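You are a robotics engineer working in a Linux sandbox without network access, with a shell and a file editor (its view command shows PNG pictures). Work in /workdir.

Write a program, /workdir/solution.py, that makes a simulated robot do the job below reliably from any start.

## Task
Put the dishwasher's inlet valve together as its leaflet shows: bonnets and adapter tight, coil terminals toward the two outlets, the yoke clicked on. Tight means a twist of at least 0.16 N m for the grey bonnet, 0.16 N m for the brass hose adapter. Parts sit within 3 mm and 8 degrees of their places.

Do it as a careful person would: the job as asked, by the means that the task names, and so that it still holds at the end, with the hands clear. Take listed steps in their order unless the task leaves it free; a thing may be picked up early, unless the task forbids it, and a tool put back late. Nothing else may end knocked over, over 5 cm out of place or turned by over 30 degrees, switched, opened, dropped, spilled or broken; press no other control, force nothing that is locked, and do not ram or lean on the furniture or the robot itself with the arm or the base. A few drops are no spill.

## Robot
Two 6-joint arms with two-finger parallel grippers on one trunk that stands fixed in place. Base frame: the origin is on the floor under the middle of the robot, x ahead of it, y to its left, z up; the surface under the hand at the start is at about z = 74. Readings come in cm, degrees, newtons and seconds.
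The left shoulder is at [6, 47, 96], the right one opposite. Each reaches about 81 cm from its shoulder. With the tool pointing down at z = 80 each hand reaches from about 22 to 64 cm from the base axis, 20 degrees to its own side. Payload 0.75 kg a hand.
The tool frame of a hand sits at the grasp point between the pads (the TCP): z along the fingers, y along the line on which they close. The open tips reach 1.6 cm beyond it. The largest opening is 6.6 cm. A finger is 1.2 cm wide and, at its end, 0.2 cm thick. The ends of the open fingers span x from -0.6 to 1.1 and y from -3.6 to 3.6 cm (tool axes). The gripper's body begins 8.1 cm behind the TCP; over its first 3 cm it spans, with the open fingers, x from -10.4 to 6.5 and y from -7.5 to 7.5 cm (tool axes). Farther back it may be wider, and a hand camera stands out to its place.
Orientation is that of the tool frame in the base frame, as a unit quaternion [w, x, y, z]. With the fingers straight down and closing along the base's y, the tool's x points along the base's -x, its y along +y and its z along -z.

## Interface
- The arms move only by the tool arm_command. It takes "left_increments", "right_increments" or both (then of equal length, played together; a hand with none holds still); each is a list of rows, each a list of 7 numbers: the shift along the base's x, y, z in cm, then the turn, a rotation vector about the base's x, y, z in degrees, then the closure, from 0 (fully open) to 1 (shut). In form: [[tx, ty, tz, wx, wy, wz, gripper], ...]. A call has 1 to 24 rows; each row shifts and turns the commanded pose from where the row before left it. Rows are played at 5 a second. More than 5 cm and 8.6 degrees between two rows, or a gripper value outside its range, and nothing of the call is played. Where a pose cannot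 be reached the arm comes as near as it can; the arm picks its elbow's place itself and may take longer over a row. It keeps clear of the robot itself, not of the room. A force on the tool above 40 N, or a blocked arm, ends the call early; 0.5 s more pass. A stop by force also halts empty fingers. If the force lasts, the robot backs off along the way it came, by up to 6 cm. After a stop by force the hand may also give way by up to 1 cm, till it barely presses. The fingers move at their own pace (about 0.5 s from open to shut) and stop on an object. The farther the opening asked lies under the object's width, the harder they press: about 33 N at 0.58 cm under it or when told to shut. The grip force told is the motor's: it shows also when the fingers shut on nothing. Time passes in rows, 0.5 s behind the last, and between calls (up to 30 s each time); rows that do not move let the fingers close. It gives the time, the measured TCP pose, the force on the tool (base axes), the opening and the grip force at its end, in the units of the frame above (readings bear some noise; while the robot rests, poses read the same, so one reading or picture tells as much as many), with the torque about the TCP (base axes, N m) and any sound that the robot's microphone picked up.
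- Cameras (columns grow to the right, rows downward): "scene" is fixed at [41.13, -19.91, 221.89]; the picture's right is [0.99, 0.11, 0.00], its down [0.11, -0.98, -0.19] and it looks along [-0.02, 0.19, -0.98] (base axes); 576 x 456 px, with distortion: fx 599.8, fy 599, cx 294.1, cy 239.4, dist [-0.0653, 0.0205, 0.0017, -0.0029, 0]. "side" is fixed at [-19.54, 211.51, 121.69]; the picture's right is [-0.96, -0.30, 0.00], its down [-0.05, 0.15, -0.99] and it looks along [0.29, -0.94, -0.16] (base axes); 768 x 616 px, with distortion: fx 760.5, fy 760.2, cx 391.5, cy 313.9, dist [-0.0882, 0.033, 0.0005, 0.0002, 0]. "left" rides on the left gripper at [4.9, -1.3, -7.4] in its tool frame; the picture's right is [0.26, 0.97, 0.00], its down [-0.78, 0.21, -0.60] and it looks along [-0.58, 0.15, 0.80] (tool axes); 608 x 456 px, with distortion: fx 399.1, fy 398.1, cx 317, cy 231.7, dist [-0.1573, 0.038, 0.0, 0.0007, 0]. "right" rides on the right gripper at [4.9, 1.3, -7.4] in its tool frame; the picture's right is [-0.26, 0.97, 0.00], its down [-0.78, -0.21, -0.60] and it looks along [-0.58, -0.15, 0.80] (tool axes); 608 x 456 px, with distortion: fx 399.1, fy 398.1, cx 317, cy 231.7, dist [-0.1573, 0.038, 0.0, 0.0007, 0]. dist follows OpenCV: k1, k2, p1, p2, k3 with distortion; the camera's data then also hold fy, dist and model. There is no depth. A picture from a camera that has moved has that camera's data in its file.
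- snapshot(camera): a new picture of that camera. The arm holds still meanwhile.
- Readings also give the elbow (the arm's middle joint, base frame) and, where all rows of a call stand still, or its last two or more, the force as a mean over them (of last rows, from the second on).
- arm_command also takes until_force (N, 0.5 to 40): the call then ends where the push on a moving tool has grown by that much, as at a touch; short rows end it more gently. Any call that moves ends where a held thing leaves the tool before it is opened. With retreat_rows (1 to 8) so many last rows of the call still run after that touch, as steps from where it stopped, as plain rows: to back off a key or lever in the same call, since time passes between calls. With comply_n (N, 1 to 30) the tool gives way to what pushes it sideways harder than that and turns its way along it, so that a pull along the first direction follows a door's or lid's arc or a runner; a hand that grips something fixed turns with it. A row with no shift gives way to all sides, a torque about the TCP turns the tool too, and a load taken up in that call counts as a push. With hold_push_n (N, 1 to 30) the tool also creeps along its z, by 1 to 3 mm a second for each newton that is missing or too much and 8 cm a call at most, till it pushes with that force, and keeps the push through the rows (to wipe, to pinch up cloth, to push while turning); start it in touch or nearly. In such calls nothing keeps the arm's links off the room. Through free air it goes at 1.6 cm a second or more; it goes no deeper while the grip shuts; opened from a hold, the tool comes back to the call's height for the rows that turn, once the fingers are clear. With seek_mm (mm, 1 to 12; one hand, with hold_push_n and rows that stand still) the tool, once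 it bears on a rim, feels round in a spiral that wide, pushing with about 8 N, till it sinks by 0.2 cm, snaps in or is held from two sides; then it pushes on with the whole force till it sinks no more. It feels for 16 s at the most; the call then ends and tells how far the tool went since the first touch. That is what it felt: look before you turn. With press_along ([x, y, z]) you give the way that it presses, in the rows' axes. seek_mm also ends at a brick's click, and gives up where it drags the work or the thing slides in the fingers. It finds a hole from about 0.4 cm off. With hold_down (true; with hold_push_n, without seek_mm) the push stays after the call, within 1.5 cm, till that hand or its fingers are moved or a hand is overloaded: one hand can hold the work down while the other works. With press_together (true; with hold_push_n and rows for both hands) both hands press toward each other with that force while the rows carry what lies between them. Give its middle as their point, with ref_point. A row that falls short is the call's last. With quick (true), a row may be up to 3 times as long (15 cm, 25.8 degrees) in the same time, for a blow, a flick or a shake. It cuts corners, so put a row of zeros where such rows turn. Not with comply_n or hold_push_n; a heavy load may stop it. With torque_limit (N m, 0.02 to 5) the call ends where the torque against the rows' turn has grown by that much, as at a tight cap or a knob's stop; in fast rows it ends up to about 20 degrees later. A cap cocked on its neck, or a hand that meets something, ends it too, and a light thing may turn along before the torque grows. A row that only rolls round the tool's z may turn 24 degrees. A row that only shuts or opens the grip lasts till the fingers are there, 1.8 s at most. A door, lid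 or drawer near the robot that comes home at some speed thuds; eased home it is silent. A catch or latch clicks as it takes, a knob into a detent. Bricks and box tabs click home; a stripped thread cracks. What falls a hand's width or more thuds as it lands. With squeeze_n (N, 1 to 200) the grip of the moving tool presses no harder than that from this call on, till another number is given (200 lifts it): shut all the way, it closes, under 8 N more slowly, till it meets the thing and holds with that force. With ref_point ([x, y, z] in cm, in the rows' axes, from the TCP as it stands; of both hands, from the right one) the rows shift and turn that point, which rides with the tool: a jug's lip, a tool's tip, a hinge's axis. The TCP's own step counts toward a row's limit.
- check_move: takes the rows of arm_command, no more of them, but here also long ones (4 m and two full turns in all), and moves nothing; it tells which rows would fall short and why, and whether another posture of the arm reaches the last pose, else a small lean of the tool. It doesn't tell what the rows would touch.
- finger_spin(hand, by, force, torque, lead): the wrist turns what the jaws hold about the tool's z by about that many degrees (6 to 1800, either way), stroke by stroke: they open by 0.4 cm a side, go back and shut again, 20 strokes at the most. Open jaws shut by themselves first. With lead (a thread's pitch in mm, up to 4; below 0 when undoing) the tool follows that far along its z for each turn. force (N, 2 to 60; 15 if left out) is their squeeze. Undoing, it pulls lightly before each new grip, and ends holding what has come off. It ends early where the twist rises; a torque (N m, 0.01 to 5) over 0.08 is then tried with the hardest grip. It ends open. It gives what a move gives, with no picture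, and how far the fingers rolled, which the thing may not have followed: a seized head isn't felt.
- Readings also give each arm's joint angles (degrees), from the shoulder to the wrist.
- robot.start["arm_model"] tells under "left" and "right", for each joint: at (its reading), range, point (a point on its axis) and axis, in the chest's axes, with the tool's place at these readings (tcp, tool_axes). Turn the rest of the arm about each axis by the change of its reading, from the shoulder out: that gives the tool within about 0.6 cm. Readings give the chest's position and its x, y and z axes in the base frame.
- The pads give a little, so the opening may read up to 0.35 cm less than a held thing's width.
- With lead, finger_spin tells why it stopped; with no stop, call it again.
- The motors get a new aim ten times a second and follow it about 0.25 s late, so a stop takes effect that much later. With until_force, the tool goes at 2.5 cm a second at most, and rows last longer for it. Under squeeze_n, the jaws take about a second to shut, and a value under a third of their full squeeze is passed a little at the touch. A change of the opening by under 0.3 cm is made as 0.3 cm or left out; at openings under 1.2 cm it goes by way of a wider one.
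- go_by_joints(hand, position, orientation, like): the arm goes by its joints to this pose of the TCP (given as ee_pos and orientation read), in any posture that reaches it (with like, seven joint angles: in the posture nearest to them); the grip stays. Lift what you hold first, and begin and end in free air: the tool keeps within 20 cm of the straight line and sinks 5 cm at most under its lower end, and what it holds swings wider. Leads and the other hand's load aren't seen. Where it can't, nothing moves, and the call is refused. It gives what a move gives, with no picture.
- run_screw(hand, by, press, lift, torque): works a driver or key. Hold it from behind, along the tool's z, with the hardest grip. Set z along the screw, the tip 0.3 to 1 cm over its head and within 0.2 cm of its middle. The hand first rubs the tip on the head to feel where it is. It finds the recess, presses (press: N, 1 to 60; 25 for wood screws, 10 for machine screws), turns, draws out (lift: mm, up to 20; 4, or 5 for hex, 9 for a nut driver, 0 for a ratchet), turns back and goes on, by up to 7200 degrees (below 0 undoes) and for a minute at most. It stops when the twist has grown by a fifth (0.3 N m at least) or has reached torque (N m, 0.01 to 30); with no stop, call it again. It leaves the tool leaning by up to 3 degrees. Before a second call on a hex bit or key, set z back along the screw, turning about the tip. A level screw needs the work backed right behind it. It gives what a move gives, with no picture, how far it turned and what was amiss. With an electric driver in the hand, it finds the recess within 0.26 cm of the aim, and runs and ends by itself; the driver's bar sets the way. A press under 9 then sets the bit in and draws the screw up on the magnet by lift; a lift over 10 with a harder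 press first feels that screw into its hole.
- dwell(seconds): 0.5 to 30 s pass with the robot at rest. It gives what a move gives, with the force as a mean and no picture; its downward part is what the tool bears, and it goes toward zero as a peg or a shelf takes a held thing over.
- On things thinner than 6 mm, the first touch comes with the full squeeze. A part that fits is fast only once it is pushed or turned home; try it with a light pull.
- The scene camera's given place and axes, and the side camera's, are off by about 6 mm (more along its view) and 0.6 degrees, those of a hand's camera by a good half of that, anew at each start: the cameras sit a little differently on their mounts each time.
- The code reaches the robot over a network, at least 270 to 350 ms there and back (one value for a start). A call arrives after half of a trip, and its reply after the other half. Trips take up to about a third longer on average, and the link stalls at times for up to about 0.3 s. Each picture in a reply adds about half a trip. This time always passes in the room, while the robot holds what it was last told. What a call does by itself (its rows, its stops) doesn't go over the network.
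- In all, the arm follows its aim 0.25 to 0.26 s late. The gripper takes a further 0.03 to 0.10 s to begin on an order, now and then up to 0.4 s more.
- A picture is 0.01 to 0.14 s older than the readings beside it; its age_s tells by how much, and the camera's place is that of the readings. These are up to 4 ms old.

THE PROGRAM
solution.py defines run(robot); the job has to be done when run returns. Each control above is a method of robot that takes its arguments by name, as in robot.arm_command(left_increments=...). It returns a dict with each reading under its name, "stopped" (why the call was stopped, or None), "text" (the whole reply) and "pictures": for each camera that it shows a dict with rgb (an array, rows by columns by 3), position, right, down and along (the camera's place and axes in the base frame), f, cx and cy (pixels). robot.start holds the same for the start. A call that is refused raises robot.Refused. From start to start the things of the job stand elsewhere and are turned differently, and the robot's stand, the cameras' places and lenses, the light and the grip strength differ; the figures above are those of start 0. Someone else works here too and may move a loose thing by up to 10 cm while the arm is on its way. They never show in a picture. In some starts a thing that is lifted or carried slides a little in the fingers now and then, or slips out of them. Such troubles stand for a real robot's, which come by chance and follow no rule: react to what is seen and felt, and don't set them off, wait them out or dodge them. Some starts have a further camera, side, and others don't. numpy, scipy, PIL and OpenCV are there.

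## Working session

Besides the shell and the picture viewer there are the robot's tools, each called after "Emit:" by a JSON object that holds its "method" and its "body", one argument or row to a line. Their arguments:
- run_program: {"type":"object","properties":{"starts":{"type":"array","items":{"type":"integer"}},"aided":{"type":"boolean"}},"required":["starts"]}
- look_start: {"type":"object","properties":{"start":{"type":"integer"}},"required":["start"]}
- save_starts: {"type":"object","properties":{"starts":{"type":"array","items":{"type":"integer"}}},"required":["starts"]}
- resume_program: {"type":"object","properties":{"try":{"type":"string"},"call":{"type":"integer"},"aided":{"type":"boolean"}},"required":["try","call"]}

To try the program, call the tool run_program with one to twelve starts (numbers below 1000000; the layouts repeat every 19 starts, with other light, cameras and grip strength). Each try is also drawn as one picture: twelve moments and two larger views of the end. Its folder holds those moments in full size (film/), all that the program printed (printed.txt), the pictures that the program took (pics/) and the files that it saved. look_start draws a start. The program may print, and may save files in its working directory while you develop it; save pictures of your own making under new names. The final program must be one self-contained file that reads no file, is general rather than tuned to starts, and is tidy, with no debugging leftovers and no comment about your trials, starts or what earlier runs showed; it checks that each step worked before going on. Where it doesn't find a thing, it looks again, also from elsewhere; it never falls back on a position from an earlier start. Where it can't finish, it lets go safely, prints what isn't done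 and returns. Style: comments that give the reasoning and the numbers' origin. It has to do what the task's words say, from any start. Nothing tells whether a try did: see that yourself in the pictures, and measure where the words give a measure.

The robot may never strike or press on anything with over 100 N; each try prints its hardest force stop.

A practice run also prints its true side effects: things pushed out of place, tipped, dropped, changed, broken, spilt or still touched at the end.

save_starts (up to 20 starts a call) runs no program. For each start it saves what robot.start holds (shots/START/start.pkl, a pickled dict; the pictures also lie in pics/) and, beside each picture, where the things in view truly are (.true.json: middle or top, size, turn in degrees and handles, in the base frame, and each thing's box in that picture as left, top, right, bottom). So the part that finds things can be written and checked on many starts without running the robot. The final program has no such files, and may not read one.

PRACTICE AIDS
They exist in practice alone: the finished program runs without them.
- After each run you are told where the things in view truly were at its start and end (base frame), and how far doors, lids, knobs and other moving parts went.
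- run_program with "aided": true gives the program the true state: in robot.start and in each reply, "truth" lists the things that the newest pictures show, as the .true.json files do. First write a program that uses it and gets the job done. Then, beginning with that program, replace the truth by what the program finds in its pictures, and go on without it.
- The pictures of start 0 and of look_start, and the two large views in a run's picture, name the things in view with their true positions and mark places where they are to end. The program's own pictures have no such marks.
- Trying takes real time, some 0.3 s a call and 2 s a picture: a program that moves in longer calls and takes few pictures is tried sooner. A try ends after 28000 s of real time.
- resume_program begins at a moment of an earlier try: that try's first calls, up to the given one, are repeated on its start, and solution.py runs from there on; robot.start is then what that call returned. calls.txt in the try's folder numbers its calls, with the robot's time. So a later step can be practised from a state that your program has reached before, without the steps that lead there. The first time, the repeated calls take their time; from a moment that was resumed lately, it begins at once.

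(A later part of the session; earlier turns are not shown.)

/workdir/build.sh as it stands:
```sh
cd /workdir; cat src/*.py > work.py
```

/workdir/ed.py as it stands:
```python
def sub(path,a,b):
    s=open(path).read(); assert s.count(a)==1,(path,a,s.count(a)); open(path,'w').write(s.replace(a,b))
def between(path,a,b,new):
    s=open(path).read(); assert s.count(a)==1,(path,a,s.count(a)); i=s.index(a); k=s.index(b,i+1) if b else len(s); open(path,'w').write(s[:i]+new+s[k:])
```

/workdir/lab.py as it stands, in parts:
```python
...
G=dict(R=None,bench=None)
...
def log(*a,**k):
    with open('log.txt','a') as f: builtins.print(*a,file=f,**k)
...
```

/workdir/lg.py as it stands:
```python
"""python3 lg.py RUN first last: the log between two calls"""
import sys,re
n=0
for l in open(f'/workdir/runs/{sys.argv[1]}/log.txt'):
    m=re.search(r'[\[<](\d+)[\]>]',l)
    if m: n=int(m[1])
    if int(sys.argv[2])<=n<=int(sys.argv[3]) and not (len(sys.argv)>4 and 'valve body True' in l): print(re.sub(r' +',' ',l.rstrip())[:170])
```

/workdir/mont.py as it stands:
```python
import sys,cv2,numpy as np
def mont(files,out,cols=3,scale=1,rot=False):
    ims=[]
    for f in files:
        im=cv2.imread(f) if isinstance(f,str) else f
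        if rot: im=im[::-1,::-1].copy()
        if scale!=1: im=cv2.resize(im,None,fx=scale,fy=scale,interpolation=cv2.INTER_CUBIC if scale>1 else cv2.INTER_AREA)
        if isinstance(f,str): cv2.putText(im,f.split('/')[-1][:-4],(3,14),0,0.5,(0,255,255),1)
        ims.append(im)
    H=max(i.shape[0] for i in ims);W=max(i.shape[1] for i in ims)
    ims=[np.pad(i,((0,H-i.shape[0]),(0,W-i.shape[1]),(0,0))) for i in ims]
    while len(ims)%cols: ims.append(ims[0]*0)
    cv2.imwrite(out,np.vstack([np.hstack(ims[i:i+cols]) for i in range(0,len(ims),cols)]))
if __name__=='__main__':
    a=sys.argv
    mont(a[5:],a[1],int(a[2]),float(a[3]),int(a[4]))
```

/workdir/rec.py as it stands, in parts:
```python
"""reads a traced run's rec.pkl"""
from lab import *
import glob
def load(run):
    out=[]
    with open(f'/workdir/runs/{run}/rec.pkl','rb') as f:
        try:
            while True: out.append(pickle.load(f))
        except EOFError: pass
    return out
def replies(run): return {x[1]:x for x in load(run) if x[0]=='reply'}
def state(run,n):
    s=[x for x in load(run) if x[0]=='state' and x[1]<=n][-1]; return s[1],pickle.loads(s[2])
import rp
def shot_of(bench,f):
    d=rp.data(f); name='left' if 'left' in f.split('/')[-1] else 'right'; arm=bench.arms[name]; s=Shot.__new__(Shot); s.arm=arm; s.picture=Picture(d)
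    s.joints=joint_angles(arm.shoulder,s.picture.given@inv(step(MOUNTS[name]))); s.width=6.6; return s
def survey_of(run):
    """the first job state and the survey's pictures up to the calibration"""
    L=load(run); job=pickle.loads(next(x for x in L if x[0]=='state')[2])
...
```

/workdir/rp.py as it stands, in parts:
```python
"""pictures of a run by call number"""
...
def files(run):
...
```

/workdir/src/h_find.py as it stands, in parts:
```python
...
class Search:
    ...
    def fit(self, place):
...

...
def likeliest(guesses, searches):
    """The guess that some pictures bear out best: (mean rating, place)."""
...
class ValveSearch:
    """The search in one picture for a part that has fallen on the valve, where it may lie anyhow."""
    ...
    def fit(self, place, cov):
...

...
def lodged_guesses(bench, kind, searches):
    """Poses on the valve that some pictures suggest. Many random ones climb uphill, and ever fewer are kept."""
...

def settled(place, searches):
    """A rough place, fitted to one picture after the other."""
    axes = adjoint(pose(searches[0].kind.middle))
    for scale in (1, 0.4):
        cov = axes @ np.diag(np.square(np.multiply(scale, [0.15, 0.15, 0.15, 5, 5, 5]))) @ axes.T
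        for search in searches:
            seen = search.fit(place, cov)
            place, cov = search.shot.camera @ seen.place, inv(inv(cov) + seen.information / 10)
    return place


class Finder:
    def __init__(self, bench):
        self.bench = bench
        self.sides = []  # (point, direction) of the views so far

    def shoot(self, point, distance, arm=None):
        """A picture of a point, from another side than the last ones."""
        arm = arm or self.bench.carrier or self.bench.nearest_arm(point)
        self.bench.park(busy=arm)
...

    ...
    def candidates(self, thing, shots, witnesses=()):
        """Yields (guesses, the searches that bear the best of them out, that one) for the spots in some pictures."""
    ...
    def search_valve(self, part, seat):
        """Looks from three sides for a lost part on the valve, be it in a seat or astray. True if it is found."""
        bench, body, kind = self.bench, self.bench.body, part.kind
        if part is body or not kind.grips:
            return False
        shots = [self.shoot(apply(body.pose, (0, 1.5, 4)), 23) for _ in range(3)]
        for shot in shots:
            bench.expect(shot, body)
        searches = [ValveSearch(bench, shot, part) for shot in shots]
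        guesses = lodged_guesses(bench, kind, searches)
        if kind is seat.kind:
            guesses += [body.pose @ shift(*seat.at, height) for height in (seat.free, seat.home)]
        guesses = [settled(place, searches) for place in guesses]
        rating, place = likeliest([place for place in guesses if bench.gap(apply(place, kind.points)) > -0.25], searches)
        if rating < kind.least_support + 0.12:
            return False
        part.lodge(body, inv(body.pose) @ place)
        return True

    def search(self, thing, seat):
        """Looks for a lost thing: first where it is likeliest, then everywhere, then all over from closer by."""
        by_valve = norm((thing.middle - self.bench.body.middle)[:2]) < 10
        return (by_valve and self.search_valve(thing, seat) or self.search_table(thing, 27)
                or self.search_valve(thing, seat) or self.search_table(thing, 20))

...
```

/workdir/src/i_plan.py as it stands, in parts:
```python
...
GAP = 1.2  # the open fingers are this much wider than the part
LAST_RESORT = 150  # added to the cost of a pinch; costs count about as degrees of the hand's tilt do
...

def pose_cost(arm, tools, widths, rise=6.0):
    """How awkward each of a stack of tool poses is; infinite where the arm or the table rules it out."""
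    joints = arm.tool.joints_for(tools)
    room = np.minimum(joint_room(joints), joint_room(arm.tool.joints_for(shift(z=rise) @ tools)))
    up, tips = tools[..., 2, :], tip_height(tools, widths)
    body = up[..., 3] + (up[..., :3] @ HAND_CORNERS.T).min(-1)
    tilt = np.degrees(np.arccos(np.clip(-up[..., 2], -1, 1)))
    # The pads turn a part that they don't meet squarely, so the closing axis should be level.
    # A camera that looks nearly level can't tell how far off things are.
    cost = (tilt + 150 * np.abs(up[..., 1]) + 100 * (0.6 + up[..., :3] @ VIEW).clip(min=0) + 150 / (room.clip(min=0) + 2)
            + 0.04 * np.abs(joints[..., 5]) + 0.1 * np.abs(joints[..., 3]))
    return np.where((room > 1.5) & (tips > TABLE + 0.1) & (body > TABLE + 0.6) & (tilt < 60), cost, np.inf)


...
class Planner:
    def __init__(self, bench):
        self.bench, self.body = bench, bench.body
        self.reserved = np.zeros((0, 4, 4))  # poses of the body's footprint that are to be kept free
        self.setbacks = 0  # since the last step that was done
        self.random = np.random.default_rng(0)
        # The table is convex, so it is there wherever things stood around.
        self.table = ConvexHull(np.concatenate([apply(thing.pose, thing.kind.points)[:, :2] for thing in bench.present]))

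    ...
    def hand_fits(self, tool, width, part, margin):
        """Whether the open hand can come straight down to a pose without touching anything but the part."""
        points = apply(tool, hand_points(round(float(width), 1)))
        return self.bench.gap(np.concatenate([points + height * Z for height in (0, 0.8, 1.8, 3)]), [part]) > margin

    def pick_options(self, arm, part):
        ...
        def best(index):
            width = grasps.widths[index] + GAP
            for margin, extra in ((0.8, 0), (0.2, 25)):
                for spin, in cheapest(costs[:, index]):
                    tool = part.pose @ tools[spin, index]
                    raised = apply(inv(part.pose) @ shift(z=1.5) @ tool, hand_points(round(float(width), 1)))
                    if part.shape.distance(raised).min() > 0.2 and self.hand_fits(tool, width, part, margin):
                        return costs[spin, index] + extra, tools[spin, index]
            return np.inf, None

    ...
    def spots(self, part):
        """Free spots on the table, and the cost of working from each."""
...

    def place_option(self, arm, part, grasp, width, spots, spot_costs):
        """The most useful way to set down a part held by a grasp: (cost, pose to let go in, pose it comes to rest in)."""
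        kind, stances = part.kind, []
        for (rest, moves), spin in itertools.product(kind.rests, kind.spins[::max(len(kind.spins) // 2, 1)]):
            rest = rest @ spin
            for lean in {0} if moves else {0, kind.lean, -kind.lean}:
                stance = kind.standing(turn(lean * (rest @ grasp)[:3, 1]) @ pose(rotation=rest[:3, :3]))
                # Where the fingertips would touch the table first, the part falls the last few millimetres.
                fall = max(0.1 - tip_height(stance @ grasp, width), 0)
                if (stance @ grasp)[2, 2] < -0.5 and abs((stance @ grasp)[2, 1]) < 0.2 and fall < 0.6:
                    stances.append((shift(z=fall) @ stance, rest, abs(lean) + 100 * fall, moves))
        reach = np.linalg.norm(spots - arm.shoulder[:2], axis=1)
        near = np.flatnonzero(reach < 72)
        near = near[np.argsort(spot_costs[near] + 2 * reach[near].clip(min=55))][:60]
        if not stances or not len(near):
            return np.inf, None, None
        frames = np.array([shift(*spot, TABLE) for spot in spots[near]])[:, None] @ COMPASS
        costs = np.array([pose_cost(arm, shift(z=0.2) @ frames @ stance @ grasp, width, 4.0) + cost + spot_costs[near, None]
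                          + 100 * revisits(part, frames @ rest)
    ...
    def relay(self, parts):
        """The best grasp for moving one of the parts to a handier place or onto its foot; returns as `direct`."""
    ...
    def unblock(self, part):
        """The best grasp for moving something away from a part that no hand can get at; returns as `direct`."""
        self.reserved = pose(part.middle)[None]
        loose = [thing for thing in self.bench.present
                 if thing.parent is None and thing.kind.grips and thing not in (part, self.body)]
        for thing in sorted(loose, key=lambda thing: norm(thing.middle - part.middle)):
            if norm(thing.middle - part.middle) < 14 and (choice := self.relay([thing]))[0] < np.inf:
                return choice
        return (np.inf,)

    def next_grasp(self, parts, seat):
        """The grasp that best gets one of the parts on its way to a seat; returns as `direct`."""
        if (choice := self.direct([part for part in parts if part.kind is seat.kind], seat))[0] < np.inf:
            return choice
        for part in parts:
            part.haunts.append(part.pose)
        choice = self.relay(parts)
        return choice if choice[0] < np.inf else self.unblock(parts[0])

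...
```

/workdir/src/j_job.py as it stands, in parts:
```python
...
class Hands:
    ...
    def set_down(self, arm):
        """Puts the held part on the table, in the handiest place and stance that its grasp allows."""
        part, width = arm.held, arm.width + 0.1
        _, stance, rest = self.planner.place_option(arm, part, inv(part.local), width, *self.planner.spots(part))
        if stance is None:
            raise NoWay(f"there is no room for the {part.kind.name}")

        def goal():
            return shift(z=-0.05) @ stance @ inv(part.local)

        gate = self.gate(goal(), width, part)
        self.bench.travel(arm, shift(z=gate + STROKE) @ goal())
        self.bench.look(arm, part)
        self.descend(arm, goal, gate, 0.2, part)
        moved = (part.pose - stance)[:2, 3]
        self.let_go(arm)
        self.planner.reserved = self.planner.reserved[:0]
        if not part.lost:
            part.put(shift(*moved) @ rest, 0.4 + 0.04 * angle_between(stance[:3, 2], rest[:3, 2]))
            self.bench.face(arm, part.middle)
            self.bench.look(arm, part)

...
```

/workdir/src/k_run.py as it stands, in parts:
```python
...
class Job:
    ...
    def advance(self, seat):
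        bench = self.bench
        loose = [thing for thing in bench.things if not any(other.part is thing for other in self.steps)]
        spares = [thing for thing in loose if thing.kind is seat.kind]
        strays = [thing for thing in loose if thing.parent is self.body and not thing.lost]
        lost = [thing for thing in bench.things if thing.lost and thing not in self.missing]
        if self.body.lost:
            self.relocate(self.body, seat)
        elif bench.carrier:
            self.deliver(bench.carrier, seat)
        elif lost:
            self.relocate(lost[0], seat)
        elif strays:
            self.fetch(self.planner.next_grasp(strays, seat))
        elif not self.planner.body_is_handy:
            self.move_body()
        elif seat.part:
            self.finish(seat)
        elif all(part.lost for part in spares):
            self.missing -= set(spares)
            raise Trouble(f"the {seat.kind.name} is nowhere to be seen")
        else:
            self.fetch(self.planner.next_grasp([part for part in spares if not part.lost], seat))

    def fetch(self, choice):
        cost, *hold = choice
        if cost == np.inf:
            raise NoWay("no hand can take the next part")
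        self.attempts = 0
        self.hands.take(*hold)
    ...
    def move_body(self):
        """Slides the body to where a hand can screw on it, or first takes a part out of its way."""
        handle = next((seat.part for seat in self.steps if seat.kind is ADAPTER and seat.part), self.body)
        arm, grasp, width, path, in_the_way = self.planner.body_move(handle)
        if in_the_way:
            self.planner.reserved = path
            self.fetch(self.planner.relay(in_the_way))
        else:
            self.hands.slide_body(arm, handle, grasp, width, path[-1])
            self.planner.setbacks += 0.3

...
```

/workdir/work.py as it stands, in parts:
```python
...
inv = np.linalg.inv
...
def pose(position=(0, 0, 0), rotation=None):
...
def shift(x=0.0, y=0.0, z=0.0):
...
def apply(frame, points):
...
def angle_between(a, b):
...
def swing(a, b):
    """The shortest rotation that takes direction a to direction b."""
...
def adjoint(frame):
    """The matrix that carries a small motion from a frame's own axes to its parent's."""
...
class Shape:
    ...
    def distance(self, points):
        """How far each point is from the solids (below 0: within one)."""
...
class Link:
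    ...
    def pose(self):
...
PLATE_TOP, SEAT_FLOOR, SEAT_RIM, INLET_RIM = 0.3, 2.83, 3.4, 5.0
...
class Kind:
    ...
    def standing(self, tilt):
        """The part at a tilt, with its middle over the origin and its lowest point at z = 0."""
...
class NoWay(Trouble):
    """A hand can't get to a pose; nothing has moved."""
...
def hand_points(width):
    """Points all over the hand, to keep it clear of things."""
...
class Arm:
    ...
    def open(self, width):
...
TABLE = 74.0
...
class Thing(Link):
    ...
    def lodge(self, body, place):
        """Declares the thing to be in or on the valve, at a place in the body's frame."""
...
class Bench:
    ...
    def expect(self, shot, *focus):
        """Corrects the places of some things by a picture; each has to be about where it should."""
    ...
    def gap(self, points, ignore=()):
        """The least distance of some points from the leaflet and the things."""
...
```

```bash
cd /workdir && python3 - <<'E'
from ed import *
sub('src/i_plan.py','''        self.setbacks = 0  # since the last step that was done
''','''        self.overlooked = []  # things that are taken to be out of the way
        self.setbacks = 0     # since the last step that was done
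''')
sub('src/i_plan.py','''        points = apply(tool, hand_points(round(float(width), 1)))
        return self.bench.gap(np.concatenate([points + height * Z for height in (0, 0.8, 1.8, 3)]), [part]) > margin
''','''        return self.bench.gap(hand_path(tool, width), [part, *self.overlooked]) > margin
''')
sub('src/i_plan.py','''def pose_cost(''','''def hand_path(tool, width):
    """Points all over a hand as it comes straight down to a pose."""
    points = apply(tool, hand_points(round(float(width), 1)))
    return np.concatenate([points + height * Z for height in (0, 0.8, 1.8, 3)])


def pose_cost(''')
sub('src/i_plan.py','''            for margin, extra in ((0.8, 0), (0.2, 25)):
''','''            # If nothing else has helped, the fingers may brush past what is beside the part.
            for margin, extra in ((0.8, 0), (0.2, 25), (-0.05, LAST_RESORT))[:2 + (self.setbacks >= 2)]:
''')
between('src/i_plan.py','''        self.reserved = pose(part.middle)[None]''','''    def next_grasp''','''        loose = [thing for thing in self.bench.present
                 if thing.parent is None and thing.kind.grips and thing not in (part, self.body)]
        self.overlooked = loose
        choice = self.relay([part])
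        self.overlooked, self.reserved = [], pose(part.middle)[None]
        if choice[0] < np.inf:
            points = hand_path(part.pose @ choice[3], choice[4] + GAP)
            for thing in sorted(loose, key=lambda thing: thing.shape.distance(apply(inv(thing.pose), points)).min())[:3]:
                if (choice := self.relay([thing]))[0] < np.inf:
                    break
        return choice

''')
sub('src/i_plan.py','''    def place_option(self, arm, part, grasp, width, spots, spot_costs):
        """The most useful way to set down a part held by a grasp: (cost, pose to let go in, pose it comes to rest in)."""
        kind, stances = part.kind, []
        for (rest, moves), spin in itertools.product(kind.rests, kind.spins[::max(len(kind.spins) // 2, 1)]):
''','''    def place_option(self, arm, part, grasp, width, spots, spot_costs, as_held=False):
        """The most useful way to set down a part held by a grasp: (cost, pose to let go in, pose it comes to rest in).

        `as_held` leaves its tilt as it is, so that it may topple.
        """
        kind, stances = part.kind, []
        rests = [(kind.standing(pose(rotation=part.pose[:3, :3])), 0)] if as_held else kind.rests
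        for (rest, moves), spin in itertools.product(rests, kind.spins[::max(len(kind.spins) // 2, 1)]):
''')
sub('src/i_plan.py','''                if (stance @ grasp)[2, 2] < -0.5 and abs((stance @ grasp)[2, 1]) < 0.2 and fall < 0.6:
''','''                if as_held or (stance @ grasp)[2, 2] < -0.5 and abs((stance @ grasp)[2, 1]) < 0.2 and fall < 0.6:
''')
sub('src/j_job.py','''        part, width = arm.held, arm.width + 0.1
        _, stance, rest = self.planner.place_option(arm, part, inv(part.local), width, *self.planner.spots(part))
        if stance is None:
''','''        part, width = arm.held, arm.width + 0.1
        hold = (arm, part, inv(part.local), width, *self.planner.spots(part))
        _, stance, rest = self.planner.place_option(*hold)
        if stance is None:
            part.lost = True  # there is no telling how it will come to rest
            _, stance, rest = self.planner.place_option(*hold, as_held=True)
        if stance is None:
''')
sub('src/k_run.py','''            self.fetch(self.planner.next_grasp(strays, seat))
''','''            self.fetch(strays, self.planner.next_grasp(strays, seat))
''')
sub('src/k_run.py','''            self.fetch(self.planner.next_grasp([part for part in spares if not part.lost], seat))

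    def fetch(self, choice):
        cost, *hold = choice
        if cost == np.inf:
            raise NoWay("no hand can take the next part")
''','''            spares = [part for part in spares if not part.lost]
            self.fetch(spares, self.planner.next_grasp(spares, seat))

    def fetch(self, parts, choice):
        """Takes up what the planner has chosen for the sake of some parts."""
        cost, *hold = choice
        if cost == np.inf:
            parts[0].lost = True  # it may lie otherwise than it seemed
            raise NoWay(f"no hand can take the {parts[0].kind.name}")
''')
sub('src/k_run.py','''self.fetch(self.planner.relay(in_the_way))''','''self.fetch(in_the_way, self.planner.relay(in_the_way))''')

between('src/h_find.py','''def settled(place, searches):''','''class Finder:''','''def on_plate(kind, place, rest):
    """The pose nearest to a given one in which a part would have one of its rests on the body's plate."""
    up = max((rest[2, :3] @ spin[:3, :3] for spin in kind.spins), key=lambda up: up @ place[2, :3])
    middle = (*apply(place, kind.middle)[:2], TABLE + PLATE_TOP + apply(rest, kind.middle)[2])
    return pose(middle, swing(place[:3, :3] @ up, Z) @ place[:3, :3]) @ pose(-kind.middle)


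def settled(place, searches, sigma=(0.15, 0.15, 0.15, 5, 5, 5)):
    """A rough place, fitted to one picture after the other; `sigma` is its doubt in the base's axes."""
    axes = adjoint(inv(place) @ pose(apply(place, searches[0].kind.middle)))
    for scale in (1, 0.4):
        cov = axes @ np.diag(np.square(np.multiply(scale, sigma))) @ axes.T
        for search in searches:
            seen = search.fit(place, cov)
            place, cov = search.shot.camera @ seen.place, inv(inv(cov) + seen.information / 10)
    return place


''')
between('src/h_find.py','''        """Looks from three sides for a lost part on the valve''','''    def search(self''','''        """Looks from three sides for a lost part by the valve, in a seat or astray on it. True if it is found."""
        bench, body, kind = self.bench, self.bench.body, part.kind
        if part is body or not kind.grips:
            return False
        shots = [self.shoot(apply(body.pose, (0, 1.5, 4)), 23) for _ in range(3)]
        for shot in shots:
            bench.expect(shot, body)
        if self.find(part, shots):
            return True
        searches = [ValveSearch(bench, shot, part) for shot in shots]
        rough = lodged_guesses(bench, kind, searches)
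        guesses = [settled(on_plate(kind, place, rest), searches, (0.3, 0.3, 0.03, 1, 1, 8))
                   for place in rough[:4] for rest, _ in kind.rests]
        if kind is seat.kind:
            rough += [body.pose @ shift(*seat.at, height) for height in (seat.free, seat.home)]
        guesses += [settled(place, searches) for place in rough]
        # It has to rest on something, and within nothing.
        rating, place = likeliest([place for place in guesses if -0.25 < bench.gap(apply(place, kind.points)) < 0.4
                                   and apply(place, kind.points)[:, 2].min() > TABLE - 0.2], searches)
        if rating < 0.5:  # the valve's own edges lend up to about 0.4 to a part that isn't there
            return False
        part.lodge(body, inv(body.pose) @ place)
        return True

''')
E
sh build.sh; cat > t.py <<'E'
from rec import *
cv2.setNumThreads(1)
# replays the valve searches of run 044 offline
class Done(Exception): pass
cases=[]
for s in range(32,44):
    run=f'044_start{s}'; L=load(run); V=[x for x in L if x[0]=='valve']; last=None; k=0
    logs=[l for l in open(f'runs/{run}/log.txt') if 'VALVE' in l]
    for v in V:
        l=next((l for l in logs if v[1]<int(l.split('[')[1].split(']')[0])<v[1]+16),None)
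        if l is None or s==35: continue
        key=l.split('true')[-1][:25]
        if key!=last or k<1: cases.append((run,v,l))
        k=k+1 if key==last else 0; last=key
for run,v,l in cases[int(sys.argv[1])::2]:
    finder,part,seat=pickle.loads(v[2]); b=finder.bench; F=rp.files(run); n=int(l.split('[')[1].split(']')[0])
    K=[c for c in F if c<=n][-3:]; shots=[shot_of(b,F[c]) for c in K]; it=iter(shots)
    finder.shoot=lambda *a:next(it)
    tab=[]
    def find(t,shots):
        for g,p,place in finder.candidates(t,shots): tab.append(apply(inv(b.body.pose)@place,t.kind.middle).round(1).tolist()+[round(angle_between(place[:3,2],Z)),round(float(likeliest([place],p)[0]),2)])
        return False
    finder.find=find
    f3=work.likeliest
    def lk(g,S):
        r=f3(g,S); G['r']=r; return r
    work.likeliest=lk; t0=time.process_time()
    try: ok=finder.search_valve(part,seat)
    except Trouble as e: ok=str(e)
    work.likeliest=f3; r,p=G['r']
    print(run[-2:],n,part.kind.name,ok,'%.2f'%r,*([apply(inv(b.body.pose)@p,part.kind.middle).round(1),'t%.0f'%angle_between(p[:3,2],Z)] if p is not None else []),'| true',' '.join(l.split('true')[-1].split(' y')[0].split()),'| table',tab[:1],flush=True)
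E
python3 t.py 0 > /tmp/o0 2>&1 & python3 t.py 1 > /tmp/o1 2>&1; wait; cat /tmp/o0 /tmp/o1 | sort -n -k1 -k2 | sed -E 's/ +/ /g' | cut -c1-150
```

```text
32 273 adapter True 0.72 [4.6 4.6 2. ] t127 | true [4.6 4.54 1.9 ] t126 | table []
32 295 adapter False 0.32 [7.8 4.8 2.2] t2 | true [7.33 4.8 1.7 ] t90 | table [[7.3, 4.9, 1.7, 90, 0.63]]
32 495 diaphragm True 0.84 [ 3. -0.1 3.7] t0 | true [ 3.03 -0.02 3.6 ] t0 | table []
32 539 plunger False 0.45 [-6.9 1.9 2. ] t17 | true [-7.3 1.63 2. ] t0 | table [[10.9, 13.9, 0.6, 90, 0.56]]
32 592 plunger False 0.46 [-7.8 -2.8 0.9] t90 | true [-8.97 -3.17 0.6 ] t90 | table [[-8.9, -3.4, 0.6, 90, 0.5]]
32 613 plunger False 0.30 [-7.9 -2.3 1.6] t62 | true [-8.97 -3.17 0.6 ] t90 | table [[-9.4, -2.9, 0.6, 90, 0.53]]
33 287 adapter True 0.73 [3.1 7.2 2.3] t1 | true [3.18 7.25 2.2 ] t0 | table [[3.1, 7.3, 1.9, 0, 0.62]]
33 484 diaphragm False 0.00 | true [ 0.93 -6.31 0.8 ] t0 | table [[1.1, -6.3, 0.9, 0, 0.83]]
33 540 plunger False 0.23 [ 2.7 -2.6 2.4] t2 | true [-12.12 8.32 0.6 ] t90 | table [[-12.9, 7.4, 0.7, 90, 0.43]]
34 181 strainer False 0.00 | true [ 8.89 -1.03 1. ] t180 | table [[9.0, -1.2, 1.0, 180, 0.91]]
34 418 diaphragm True 0.91 [-2.7 6.8 1.2] t1 | true [-2.67 6.76 1.1 ] t0 | table []
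34 437 diaphragm True 0.87 [-2.7 6.7 1.2] t1 | true [-2.79 6.61 1.1 ] t0 | table []
34 452 diaphragm True 0.92 [-2.7 6.7 1.2] t0 | true [-2.79 6.61 1.1 ] t0 | table []
34 784 bonnet False 0.13 [ 3.7 -1.6 3.2] t3 | true [-2.92 -0.08 5.6 ] t0 | table []
34 888 bonnet False 0.16 [8.9 3.5 2. ] t107 | true [13.82 1.56 3.5 ] t18 | table []
34 1011 bonnet False 0.19 [ 2.6 -0.1 6. ] t3 | true [13.82 1.56 3.5 ] t18 | table []
36 356 diaphragm False 0.15 [-2.2 -0.9 4.2] t165 | true [-3.06 0.04 3.6 ] t0 | table []
36 589 plunger True 0.55 [-0.4 -3.6 0.8] t95 | true [-0.43 -3.67 0.7 ] t97 | table [[-0.6, -3.7, 0.6, 90, 0.63]]
36 697 plunger False 0.24 [-3.8 -3.8 2.3] t1 | true [ 0.25 -8.55 0.6 ] t89 | table [[0.5, -8.8, 0.6, 90, 0.51]]
36 709 plunger False 0.32 [ 2.7 -2.2 2.3] t1 | true [ 0.25 -8.55 0.6 ] t89 | table [[5.3, -17.6, 0.6, 90, 0.45]]
36 816 bonnet True 0.81 [1.3 2. 3. ] t135 | true [1.37 2.1 3. ] t135 | table [[24.3, 2.4, 1.7, 107, 0.53]]
37 163 restrictor False 0.00 [-0.4 5.1 3.4] t148 | true [-9.7 21.25 0.6 ] t0 | table []
37 228 strainer False 0.00 [1.7 7.1 1.3] t91 | true [ 3.4 11.05 1. ] t180 | table [[3.4, 11.1, 1.0, 180, 0.96]]
37 755 bonnet False 0.25 [ 3. -0.5 6.3] t5 | true [-3.06 0.04 5.6 ] t0 | table [[-2.2, -19.5, 1.8, 107, 0.79]]
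37 986 yoke False 0.00 | true [21.31 -4.04 1.4 ] t154 | table []
38 339 diaphragm True 0.89 [2.8 0.1 4.1] t28 | true [2.88 0.1 4. ] t29 | table []
38 511 bonnet True 0.76 [-3. -0.1 6.1] t1 | true [-3.02 0. 6.2 ] t0 | table []
38 819 orange coil False 0.00 [1.1 9.7 1.9] t1 | true [-16.25 20.93 1.8 ] t90 | table []
39 208 strainer False 0.24 [-0. 5.4 4.5] t8 | true [-3.5 11.95 1. ] t90 | table []
39 326 adapter True 0.80 [0. 5.4 6.6] t0 | true [0. 5.45 6.6 ] t0 | table []
39 513 plunger False 0.25 [ 3.2 -3.9 2.3] t1 | true [-10.44 9.17 2. ] t0 | table []
39 590 plunger False 0.32 [ 2.5 -4.2 3.7] t160 | true [-10.44 9.17 2. ] t0 | table []
39 722 plunger False 0.24 [ 3.1 -2.1 2.3] t0 | true [-2.98 -0. 5.6 ] t0 | table []
39 797 plunger False 0.34 [ 2.4 -4.4 0.9] t91 | true [-2.98 -0. 5.6 ] t0 | table []
40 523 bonnet True 0.76 [-3.1 -0. 6.1] t1 | true [-3.01 0.1 6.2 ] t0 | table []
40 683 bonnet True 0.75 [ 3. -0. 6.1] t1 | true [3.03 0.09 6.2 ] t0 | table []
40 793 blue coil False 0.16 [ 2.2 -4.1 7.1] t87 | true [ 3.19 -14.05 1.6 ] t177 | table [[3.3, -13.9, 1.5, 180, 0.65]]
40 1035 yoke False 0.22 [-7.7 -6.6 1.8] t91 | true [-10.2 -9.9 1. ] t0 | table [[-10.2, -10.0, 0.9, 0, 0.85]]
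41 184 restrictor True 0.79 [0. 5.4 5.4] t52 | true [-0.02 5.4 5.4 ] t125 | table []
41 301 adapter True 0.78 [0. 5.4 6.6] t0 | true [-0. 5.35 6.6 ] t0 | table []
41 496 plunger False 0.32 [2.9 3.3 4.3] t122 | true [-10.85 -10.53 0.6 ] t90 | table [[-10.7, -10.6, 0.6, 90, 0.54]]
42 287 adapter False 0.05 [0.2 4.1 4.8] t88 | true [-7.44 -7.59 1.9 ] t0 | table [[-7.4, -7.6, 1.9, 0, 0.68]]
42 679 bonnet False 0.19 [-9.7 8.5 2.1] t106 | true [-15.04 15.68 1.7 ] t107 | table []
42 740 bonnet False 0.23 [-2.8 0.2 5.4] t7 | true [-15.04 15.68 1.7 ] t107 | table []
42 977 bonnet False 0.25 [ 2.5 -0. 6.3] t3 | true [-2.95 -0.01 5.6 ] t0 | table []
42 1026 bonnet False 0.25 [2.5 0.2 6.1] t2 | true [-2.95 -0.01 5.6 ] t0 | table []
43 186 adapter False 0.06 [0.8 5.5 5.5] t3 | true [ 0.3 -8.25 1.9 ] t0 | table [[0.3, -8.3, 1.9, 0, 0.91]]
43 323 diaphragm True 0.55 [-1.2 -3.8 1.1] t105 | true [-1.22 -3.9 1.1 ] t101 | table [[-1.2, -3.7, 1.1, 100, 0.43]]
```

```bash
cd /workdir && python3 - <<'E'
from ed import *
sub('src/h_find.py','''        if self.find(part, shots):
            return True
        searches = [ValveSearch''','''        searches = [ValveSearch''')
sub('src/h_find.py','''that isn't there
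            return False
''','''that isn't there
            return self.find(part, shots)
''')
sub('src/h_find.py','''for a lost part by the valve, in a seat or astray on it.''','''for a lost part in, on or beside the valve.''')
E
sh build.sh; python3 lg.py 044_start34 794 845 x | grep -v aimed; echo; python3 lg.py 044_start34 561 600 x; for s in 40 42 37; do echo "#### $s"; grep -E '^!!' runs/044_start$s/log.txt | sed -E 's/ +/ /g; s/ body\[.*//' | cut -c1-130 | uniq -f2 -c | head -22; done
```

```text
 [794] find bonnet True [ 24.31 -17.43 75.77] err[ 0.8 -0.9 0.5] tilt 107/108
 [794] relocated bonnet lost=False [ 24.31 -17.43 75.77] err[ 0.8 -0.9 0.5] tilt 107/108
 [794] to grip bonnet right at [ 24.31 -17.43 75.77] tilt 13 pitch 120
 [798] bonnet True s0.53v1.41 s0.54v1.41 d [-0. -0. 0.] err[ 0.8 -0.9 0.5] tilt 107/108
 [802] bonnet True s0.59v1.37 s0.58v1.36 d [-0. -0. 0.] err[ 0.8 -1. 0.6] tilt 107/108
 [803] down 2.4 [1.5 0.3 0.1] F [0. 1.7 3. ]
 [804] shut 4.12
 [804] gripped bonnet right tilt 13 pitch 120 w 4.12/4.26 at [ 25.57 -19.54 77.59] q [ 48. 20. 128. 24. 30. 86.]
 [806] bonnet True s0.57v1.33 s0.57v1.33 s0.57v1.33 d [-0.2 -0.4 0.2] err[ 0.8 -1.8 1.2] tilt 109/108
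 [806] to set down
 [809] bonnet True s0.49v1.33 s0.51v1.35 s0.51v1.35 d [-0. 0.1 -0.1] err[ 1.1 -0.5 0.5] tilt 107/106
 [812] bonnet True s0.59v1.33 s0.59v1.33 s0.59v1.33 d [-0. -0. 0.] err[ 0.7 -0.7 0.9] tilt 107/105
 [813] down 0.8 [-0.9 -0.5 1.2] F [-0.3 -0.6 3.2] true [13.22 1.66 1.8 ] t105 y91 body[34.2, -5.6] -71.0
 [818] bonnet True s0.68v1.13 d [-2.6 -2. -0.1] err[ 0.8 -0.9 0.4] tilt 107/106
 [818] set down [ 38.66 -20.76 84.55]
 [818] to grip bonnet right at [ 38.66 -18.25 75.75] tilt 32 pitch 75
 [821] bonnet True s0.72v0.93 d [ 0.2 -0. -0. ] err[ 1.1 -0.9 0.4] tilt 107/106
 [826] bonnet True s0.67v1.03 d [ 0.1 0.3 -0.1] err[ 1.2 -0.6 0.3] tilt 106/106
 [827] down 2.4 [-0.9 -0.3 -0.8] F [-1.6 -0.5 3.1]
 [828] shut 1.77
 [828] gripped bonnet right tilt 32 pitch 75 w 1.77/1.91 at [ 39.49 -19.44 76.52] q [ 26. 38. 100. 40. 53. -127.]
 [830] bonnet True s0.58v0.78 s0.58v0.78 s0.58v0.78 d [ 0.2 -0.2 0.2] err[ 1.1 -1.7 1.2] tilt 106/106
 [830] to set down
 [833] bonnet True s0.55v0.78 s0.54v0.79 s0.54v0.79 d [ 0.1 -0.1 -0.2] err[ 1.7 -1.4 0.6] tilt 20/20
 [836] bonnet True s0.57v0.78 s0.57v0.78 s0.57v0.78 d [ 0. -0. -0.] err[ 1.6 -1.9 0.6] tilt 20/21
 [837] down 0.8 [1.1 2.7 4. ] F [-5.9 -2.2 7.7] true [13. 1.95 3.9 ] t25 y-33 body[34.2, -5.6] -71.0
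 [842] bonnet False s0.24v1.19 s0.27v1.19 d [0. 0. 0.] err[ 2.1 8.7 -5. ] tilt 0/18
!! [842] Setback: the bonnet isn't where it should be.
 [842] to relocate bonnet [ 39.11 -17.73 76.95]

 [561] plunger True s0.69v0.95 d [0.2 0.1 0.2] err[ 0.5 -1.8 0.3] tilt 0/0
== [561] t=1638 done plunger [3.01 0.02 3.62] true [2.96 0.12 5.6 ] t0 y90 body[33.8, -6.0] -71.0
 [561] to grip bonnet right at [29.03 3.45 75.77] tilt 2 pitch 105
 [567] bonnet True s0.50v0.96 s0.55v0.95 d [-0.2 -0.4 0. ] err[ 0.6 -1.1 0.6] tilt 107/107
 [570] aimed [ 0.6 -0.8 0.2]
 [571] bonnet True s0.59v1.05 s0.58v0.95 d [1. 0.1 0.6] err[ 1.6 -0.9 1.2] tilt 107/107
 [572] down 2.4 [-0.8 -1.6 -0.8] F [-0.3 -1.2 1.7]
!! [575] Setback: the right hand met something as it took aim.
 [576] to grip bonnet right at [29.1 3.42 75.83] tilt 2 pitch 105
 [579] bonnet True s0.21v1.01 s0.56v0.93 d [ 1. -7.6 0.6] err[ 0.6 -0.4 1.8] tilt 108/106
 [582] aimed [-0.8 0.6 0.5]
 [583] bonnet True s0.54v1.08 s0.54v1.08 d [ 0.1 -0.2 -0.3] err[ 0.7 -0.6 1.4] tilt 108/106
 [584] down 2.4 [-1.2 0.3 -1. ] F [ 0.3 -0.3 2.4]
 [585] shut 1.8
 [585] gripped bonnet right tilt 4 pitch 105 w 1.8/1.91 at [28.1 2.42 76.5 ] q [67. 50. 69. -3. 57. 56.]
 [587] bonnet True s0.50v0.79 s0.50v0.79 s0.50v0.79 d [-0.2 0. -0.1] err[-0.4 -1.3 1.2] tilt 107/106
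 [587] to set down
 [590] bonnet True s0.52v0.81 s0.53v0.81 s0.53v0.81 d [-0.2 1.1 -0.5] err[ 1. -1.3 0.8] tilt 106/106
 [592] aimed [-0. 0.8 -1.4]
 [593] bonnet True s0.53v0.81 s0.52v0.81 s0.52v0.81 d [-0. 0.1 -0.1] err[ 1. -1.3 0.7] tilt 107/107
 [594] down 0.8 [-0.2 0.9 0.7] F [0.7 0.6 5.6] true [13.47 4.22 1.7 ] t107 y33 body[33.8, -6.0] -71.0
 [599] bonnet True s0.67v1.15 d [-1.8 -0.9 0.1] err[ 1.1 -1.5 0.6] tilt 107/107
 [599] set down [ 40.75 -20.75 84.53]
 [599] to grip bonnet right at [ 40.79 -18.01 75.78] tilt 32 pitch 75
#### 40
      1 !! [463] Setback: the fingers didn't close squarely on the bonnet.
      1 !! [514] INJECTED bonnet d 0.2 height 15.0
      1 !! [515] Setback: the bonnet slipped out of the fingers.
      1 !! [672] INJECTED bonnet d 0.4 height 13.7
      1 !! [673] Setback: the bonnet slipped out of the fingers.
      1 !! [784] INJECTED blue coil d 1.1 height 12.3
      1 !! [785] Setback: the blue coil slipped out of the fingers.
      5 !! [829] Setback: the left hand met something as it took aim.
      1 !! [852] Setback: the blue coil slipped out of the fingers.
      1 !! [976] Setback: the orange coil isn't where it should be.
      1 !! [1025] INJECTED yoke d 3.6 height 14.2
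      1 !! [1026] Setback: the yoke slipped out of the fingers.
      1 !! [1108] The valve is put together.
#### 42
      1 !! [118] Setback: the plunger slipped out of the fingers.
      1 !! [279] Setback: the adapter isn't where it should be.
      1 !! [503] Setback: the fingers didn't close squarely on the plunger.
      1 !! [669] INJECTED bonnet d 5.9 height 13.4
      1 !! [670] Setback: the bonnet slipped out of the fingers.
     10 !! [968] Setback: the bonnet is nowhere to be seen.
      1 !! [2565] Not done: bonnet, blue coil, orange coil, yoke
#### 37
      1 !! [153] INJECTED restrictor d 1.1 height 9.0
      1 !! [154] Setback: the restrictor slipped out of the fingers.
      1 !! [218] INJECTED strainer d 0.4 height 9.1
      1 !! [219] Setback: the strainer slipped out of the fingers.
      1 !! [746] INJECTED bonnet d 6.2 height 13.5
      1 !! [747] Setback: the bonnet slipped out of the fingers.
      1 !! [860] Setback: the bonnet isn't where it should be.
      1 !! [975] INJECTED yoke d 5.9 height 12.3
      1 !! [976] Setback: the yoke slipped out of the fingers.
      1 !! [1067] The valve is put together.
```

```bash
cd /workdir && python3 lg.py 044_start42 100 135 x| grep -v aimed | cut -c1-140; echo; python3 lg.py 044_start42 480 520 x | grep -v aimed| cut -c1-140; echo; python3 lg.py 044_start40 815 853 x | cut -c1-140 | head -32; echo;  python3 lg.py 044_start37 815 862 x | grep -v -E "aimed|True"| cut -c1-160; rm -f v/a.png; python3 rp.py 044_start34 3 0.75 833 836 842
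```

```text
 [104] find bonnet True [28.67 2.41 75.76] err[-3.3 -8.3 0.5] tilt 107/107
 [106] find plunger True [33.83 27.24 75.99] err[ 0.3 -9.6 -0.1] tilt 0/0
 [108] find plunger True [39.66 10.84 76.01] err[-1.4 -9.6 0.1] tilt 0/0
 [108] to grip plunger left at [39.66 10.84 76.01] tilt 0 pitch 0
 [111] plunger True s0.75v1.00 d [-0. -0.1 0. ] err[-1.4 -9.7 0.1] tilt 0/0
 [115] plunger True s0.59v1.00 s0.66v1.00 d [-0.1 -0. -0. ] err[-1.5 -9.7 0.1] tilt 0/0
 [116] down 2.8 [-0. -0. -0.7] F [ 1.4 -1.1 2.3]
 [117] shut 1.1
 [117] gripped plunger left tilt 0 pitch 0 w 1.1/1.19 at [39.84 10.65 77.48] q [-47. 42. 82. 2. 56. 0.]
!! [118] Setback: the plunger slipped out of the fingers.
 [119] to relocate plunger [39.78 10.75 78.28]
 [124] find plunger True [39.91 10.65 76. ] err[ -1.9 -10.5 -0. ] tilt 0/0
 [124] relocated plunger lost=False [39.91 10.65 76. ] err[ -1.9 -10.5 -0. ] tilt 0/0
 [124] to grip plunger left at [39.91 10.65 76. ] tilt 0 pitch 0
 [127] plunger True s0.72v1.00 d [ 0.1 0.2 -0. ] err[ -1.8 -10.3 -0. ] tilt 0/0
 [131] plunger True s0.82v1.00 d [-0. 0.1 -0. ] err[ -1.8 -10.3 -0.1] tilt 0/0
 [132] down 2.8 [-0.5 1.6 -0.7] F [0.3 0.7 1.8]
 [133] shut 1.1
 [133] gripped plunger left tilt 0 pitch 0 w 1.1/1.19 at [40.09 10.68 77.38] q [-47. 43. 81. 2. 57. -7.]
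 [135] plunger True s0.53v0.96 s0.55v0.93 s0.76v1.00 d [-5.3 0.2 0.3] err[-7.5 -9.3 10.9] tilt 6/1
 [135] to set down

 [481] diaphragm True s0.79v0.93 d [ 0. 0. -0.] err[ -4.2 -11.9 -0.1] tilt 0/1
 [483] diaphragm True s0.80v0.93 d [ 0. -0. -0.] err[ -4.1 -11.2 -0.1] tilt 0/1
 [484] bear 0.44 F [ 0.8 -0.3 2.3]
 [485] down 1.1 [ 0.1 -0. -1.5] F [ 1. -0.7 4.3] true [3.01 0.05 3.6 ] t0 y-33 body[39.3, 12.4] -79.0
 [485] inserted [3. 0.01 2.75] true [3.01 0.05 3.6 ] t0 y-33 body[39.3, 12.4] -79.0
 [488] diaphragm True s0.83v0.92 d [-0. 0.6 0.1] err[ -4.3 -11.2 0.1] tilt 1/0
== [488] t=1420 done diaphragm [2.94 0.02 2.81] true [3.01 0.05 3.6 ] t0 y-33 body[39.3, 12.4] -79.0
 [488] to grip plunger left at [33.59 20.76 76. ] tilt 0 pitch 0
 [491] plunger True s0.38v1.00 s0.46v1.00 d [1.5 2.9 0. ] err[-5.6 -9.5 14. ] tilt 0/90
 [495] plunger True s0.37v1.00 s0.38v1.00 d [ 1. -1.5 0.2] err[ -4.6 -11.1 14.2] tilt 0/90
 [499] plunger True s0.39v1.00 s0.34v1.00 d [ 0.9 -1.6 -0. ] err[ -3.7 -12.7 14.2] tilt 0/90
 [501] plunger True s0.47v1.00 s0.51v1.00 d [ 0. -0.2 0. ] err[ -3.7 -12.9 14.2] tilt 1/90
 [502] down 2.8 [-0.7 1.4 0. ] F [-0.5 -0.6 2.3]
 [503] shut 0.05
!! [503] Setback: the fingers didn't close squarely on the plunger.
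 [505] to relocate plunger [33.93 20.71 76.02]
 [515] find plunger True [34. 20.89 74.59] err[ -3. -11.1 -0. ] tilt 89/90
 [515] relocated plunger lost=False [34. 20.89 74.59] err[ -3. -11.1 -0. ] tilt 89/90
 [515] to grip plunger left at [33.67 27.06 75.99] tilt 0 pitch 0
 [519] plunger True s0.62v1.00 s0.62v1.00 d [-0. 0.1 -0. ] err[ -1.3 -11.3 -0.1] tilt 0/0

 [818] aimed [-0.4 0.3 -1.4]
 [819] blue coil True s0.77v0.82 d [-0. 0. 0.] err[ 8.2 -4.7 -1. ] tilt 180/177
 [820] down 3.6 [-2.3 0.4 -1.5] F [-2.3 1.1 1.8]
 [822] aimed [-0. -1. -0.4]
 [823] shut 3.54
 [823] gripped blue coil left tilt 31 pitch 150 w 3.54/3.62 at [64.42 16.3 76.23] q [-30. 58. 58. 17. 37. -38.]
 [825] blue coil False s0.21v1.19 s0.28v1.27 s0.31v0.98 d [0. 0. 0.] err[ 9.7 -5.8 19.6] tilt 180/180
 [825] to set down
!! [829] Setback: the left hand met something as it took aim.
 [831] blue coil False s0.23v1.14 s0.24v1.13 s0.26v1.32 d [0. 0. 0.] err[ 9.8 -4. 19.3] tilt 178/179
 [831] to set down
!! [834] Setback: the left hand met something as it took aim.
 [836] blue coil False s0.25v1.14 s0.22v1.16 s0.25v1.38 d [0. 0. 0.] err[ 9.1 -4.5 19.1] tilt 179/180
 [836] to set down
!! [839] Setback: the left hand met something as it took aim.
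 [841] blue coil False s0.26v1.14 s0.22v1.16 s0.12v0.95 d [0. 0. 0.] err[ 9.9 -3.9 19.2] tilt 179/180
 [841] to set down
!! [844] Setback: the left hand met something as it took aim.
 [846] blue coil False s0.21v1.09 s0.22v1.16 s0.18v1.36 d [0. 0. 0.] err[ 9.3 -4.6 19.1] tilt 179/180
 [846] to set down
!! [849] Setback: the left hand met something as it took aim.
 [851] blue coil False s0.21v1.09 s0.21v1.17 s0.22v1.36 d [0. 0. 0.] err[ 9.4 -4.1 18.4] tilt 180/180
 [851] to set down
 <852> stopped in row 4 (left hand): the held thing left the tool; the commanded pose is now the measured one
!! [852] Setback: the blue coil slipped out of the fingers.
 [853] to relocate blue coil [34.88 23.85 79.07]

 [829] down 2.8 [ 0.4 -0.4 1.7] F [0.3 0.3 6.6] true [ 2.95 -0.05 6.2 ] t0 y31 body[44.5, 14.3] -92.0
 [830] inserted [ 3.01 -0.01 3.14] true [ 2.95 -0.05 6.2 ] t0 y31 body[44.5, 14.3] -92.0
 [831] shut 1.78
 [832] roll 84 z 82.47 F [ 1.4 -0.7 17.1] T 0.10 w 1.79 [([44.5, 14.3, 76.5], -92.0), ([43.1, 11.4, 80.1], -145.0)]
 [833] roll 83 z 82.39 F [ 0.5 -2.1 15.8] T 0.16 w 1.78 [([44.6, 14.3, 76.5], -92.0), ([43.1, 11.3, 80.1], 131.0)]
 [834] roll 84 z 82.31 F [-2.1 2.4 16.4] T 0.13 w 1.81 [([44.6, 14.3, 76.5], -92.0), ([43.1, 11.3, 80.1], 46.0)]
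 [835] roll 52 z 82.23 F [ 0.8 -1.6 16.1] T 0.13 w 1.78 [([44.6, 14.3, 76.5], -92.0), ([43.1, 11.3, 80.0], -7.0)]
 [839] to grip bonnet left at [43.76 11.76 79.93] tilt 0 pitch 0
 [851] down 4.8 [ 0.3 0.1 -0.4] F [-0.5 -0.6 2.1]
 [852] shut 1.78
 [852] gripped bonnet left tilt 0 pitch 0 w 1.78/1.91 at [43.79 11.77 80.76] q [ -43. 43. 74. -1. 65. -158.]
 [853] roll 84 z 80.67 F [ 0.5 -1.2 16.2] T 0.16 w 1.79 [([44.6, 14.3, 76.5], -92.0), ([43.2, 11.3, 80.0], -90.0)]
 [854] roll 84 z 80.60 F [ 0.2 -1.5 17.4] T 0.16 w 1.78 [([44.6, 14.2, 76.5], -92.0), ([43.2, 11.3, 79.9], -175.0)]
 [855] roll 84 z 80.56 F [ 1.9 -3.1 15.5] T 0.13 w 1.8 [([44.7, 14.2, 76.5], -92.0), ([43.2, 11.3, 79.9], 101.0)]
 [856] roll 64 z 80.50 F [ 1. -2.6 15.9] T 0.13 w 1.78 [([44.7, 14.2, 76.5], -92.0), ([43.2, 11.3, 79.8], 36.0)]
 [860] bonnet False s0.24v1.09 s0.36v1.08 d [0. 0. 0.] err[ 1.3 0.6 -29. ] tilt 0/1
!! [860] Setback: the bonnet isn't where it should be.
 [861] to relocate bonnet [43.12 12.16 79.75]
```

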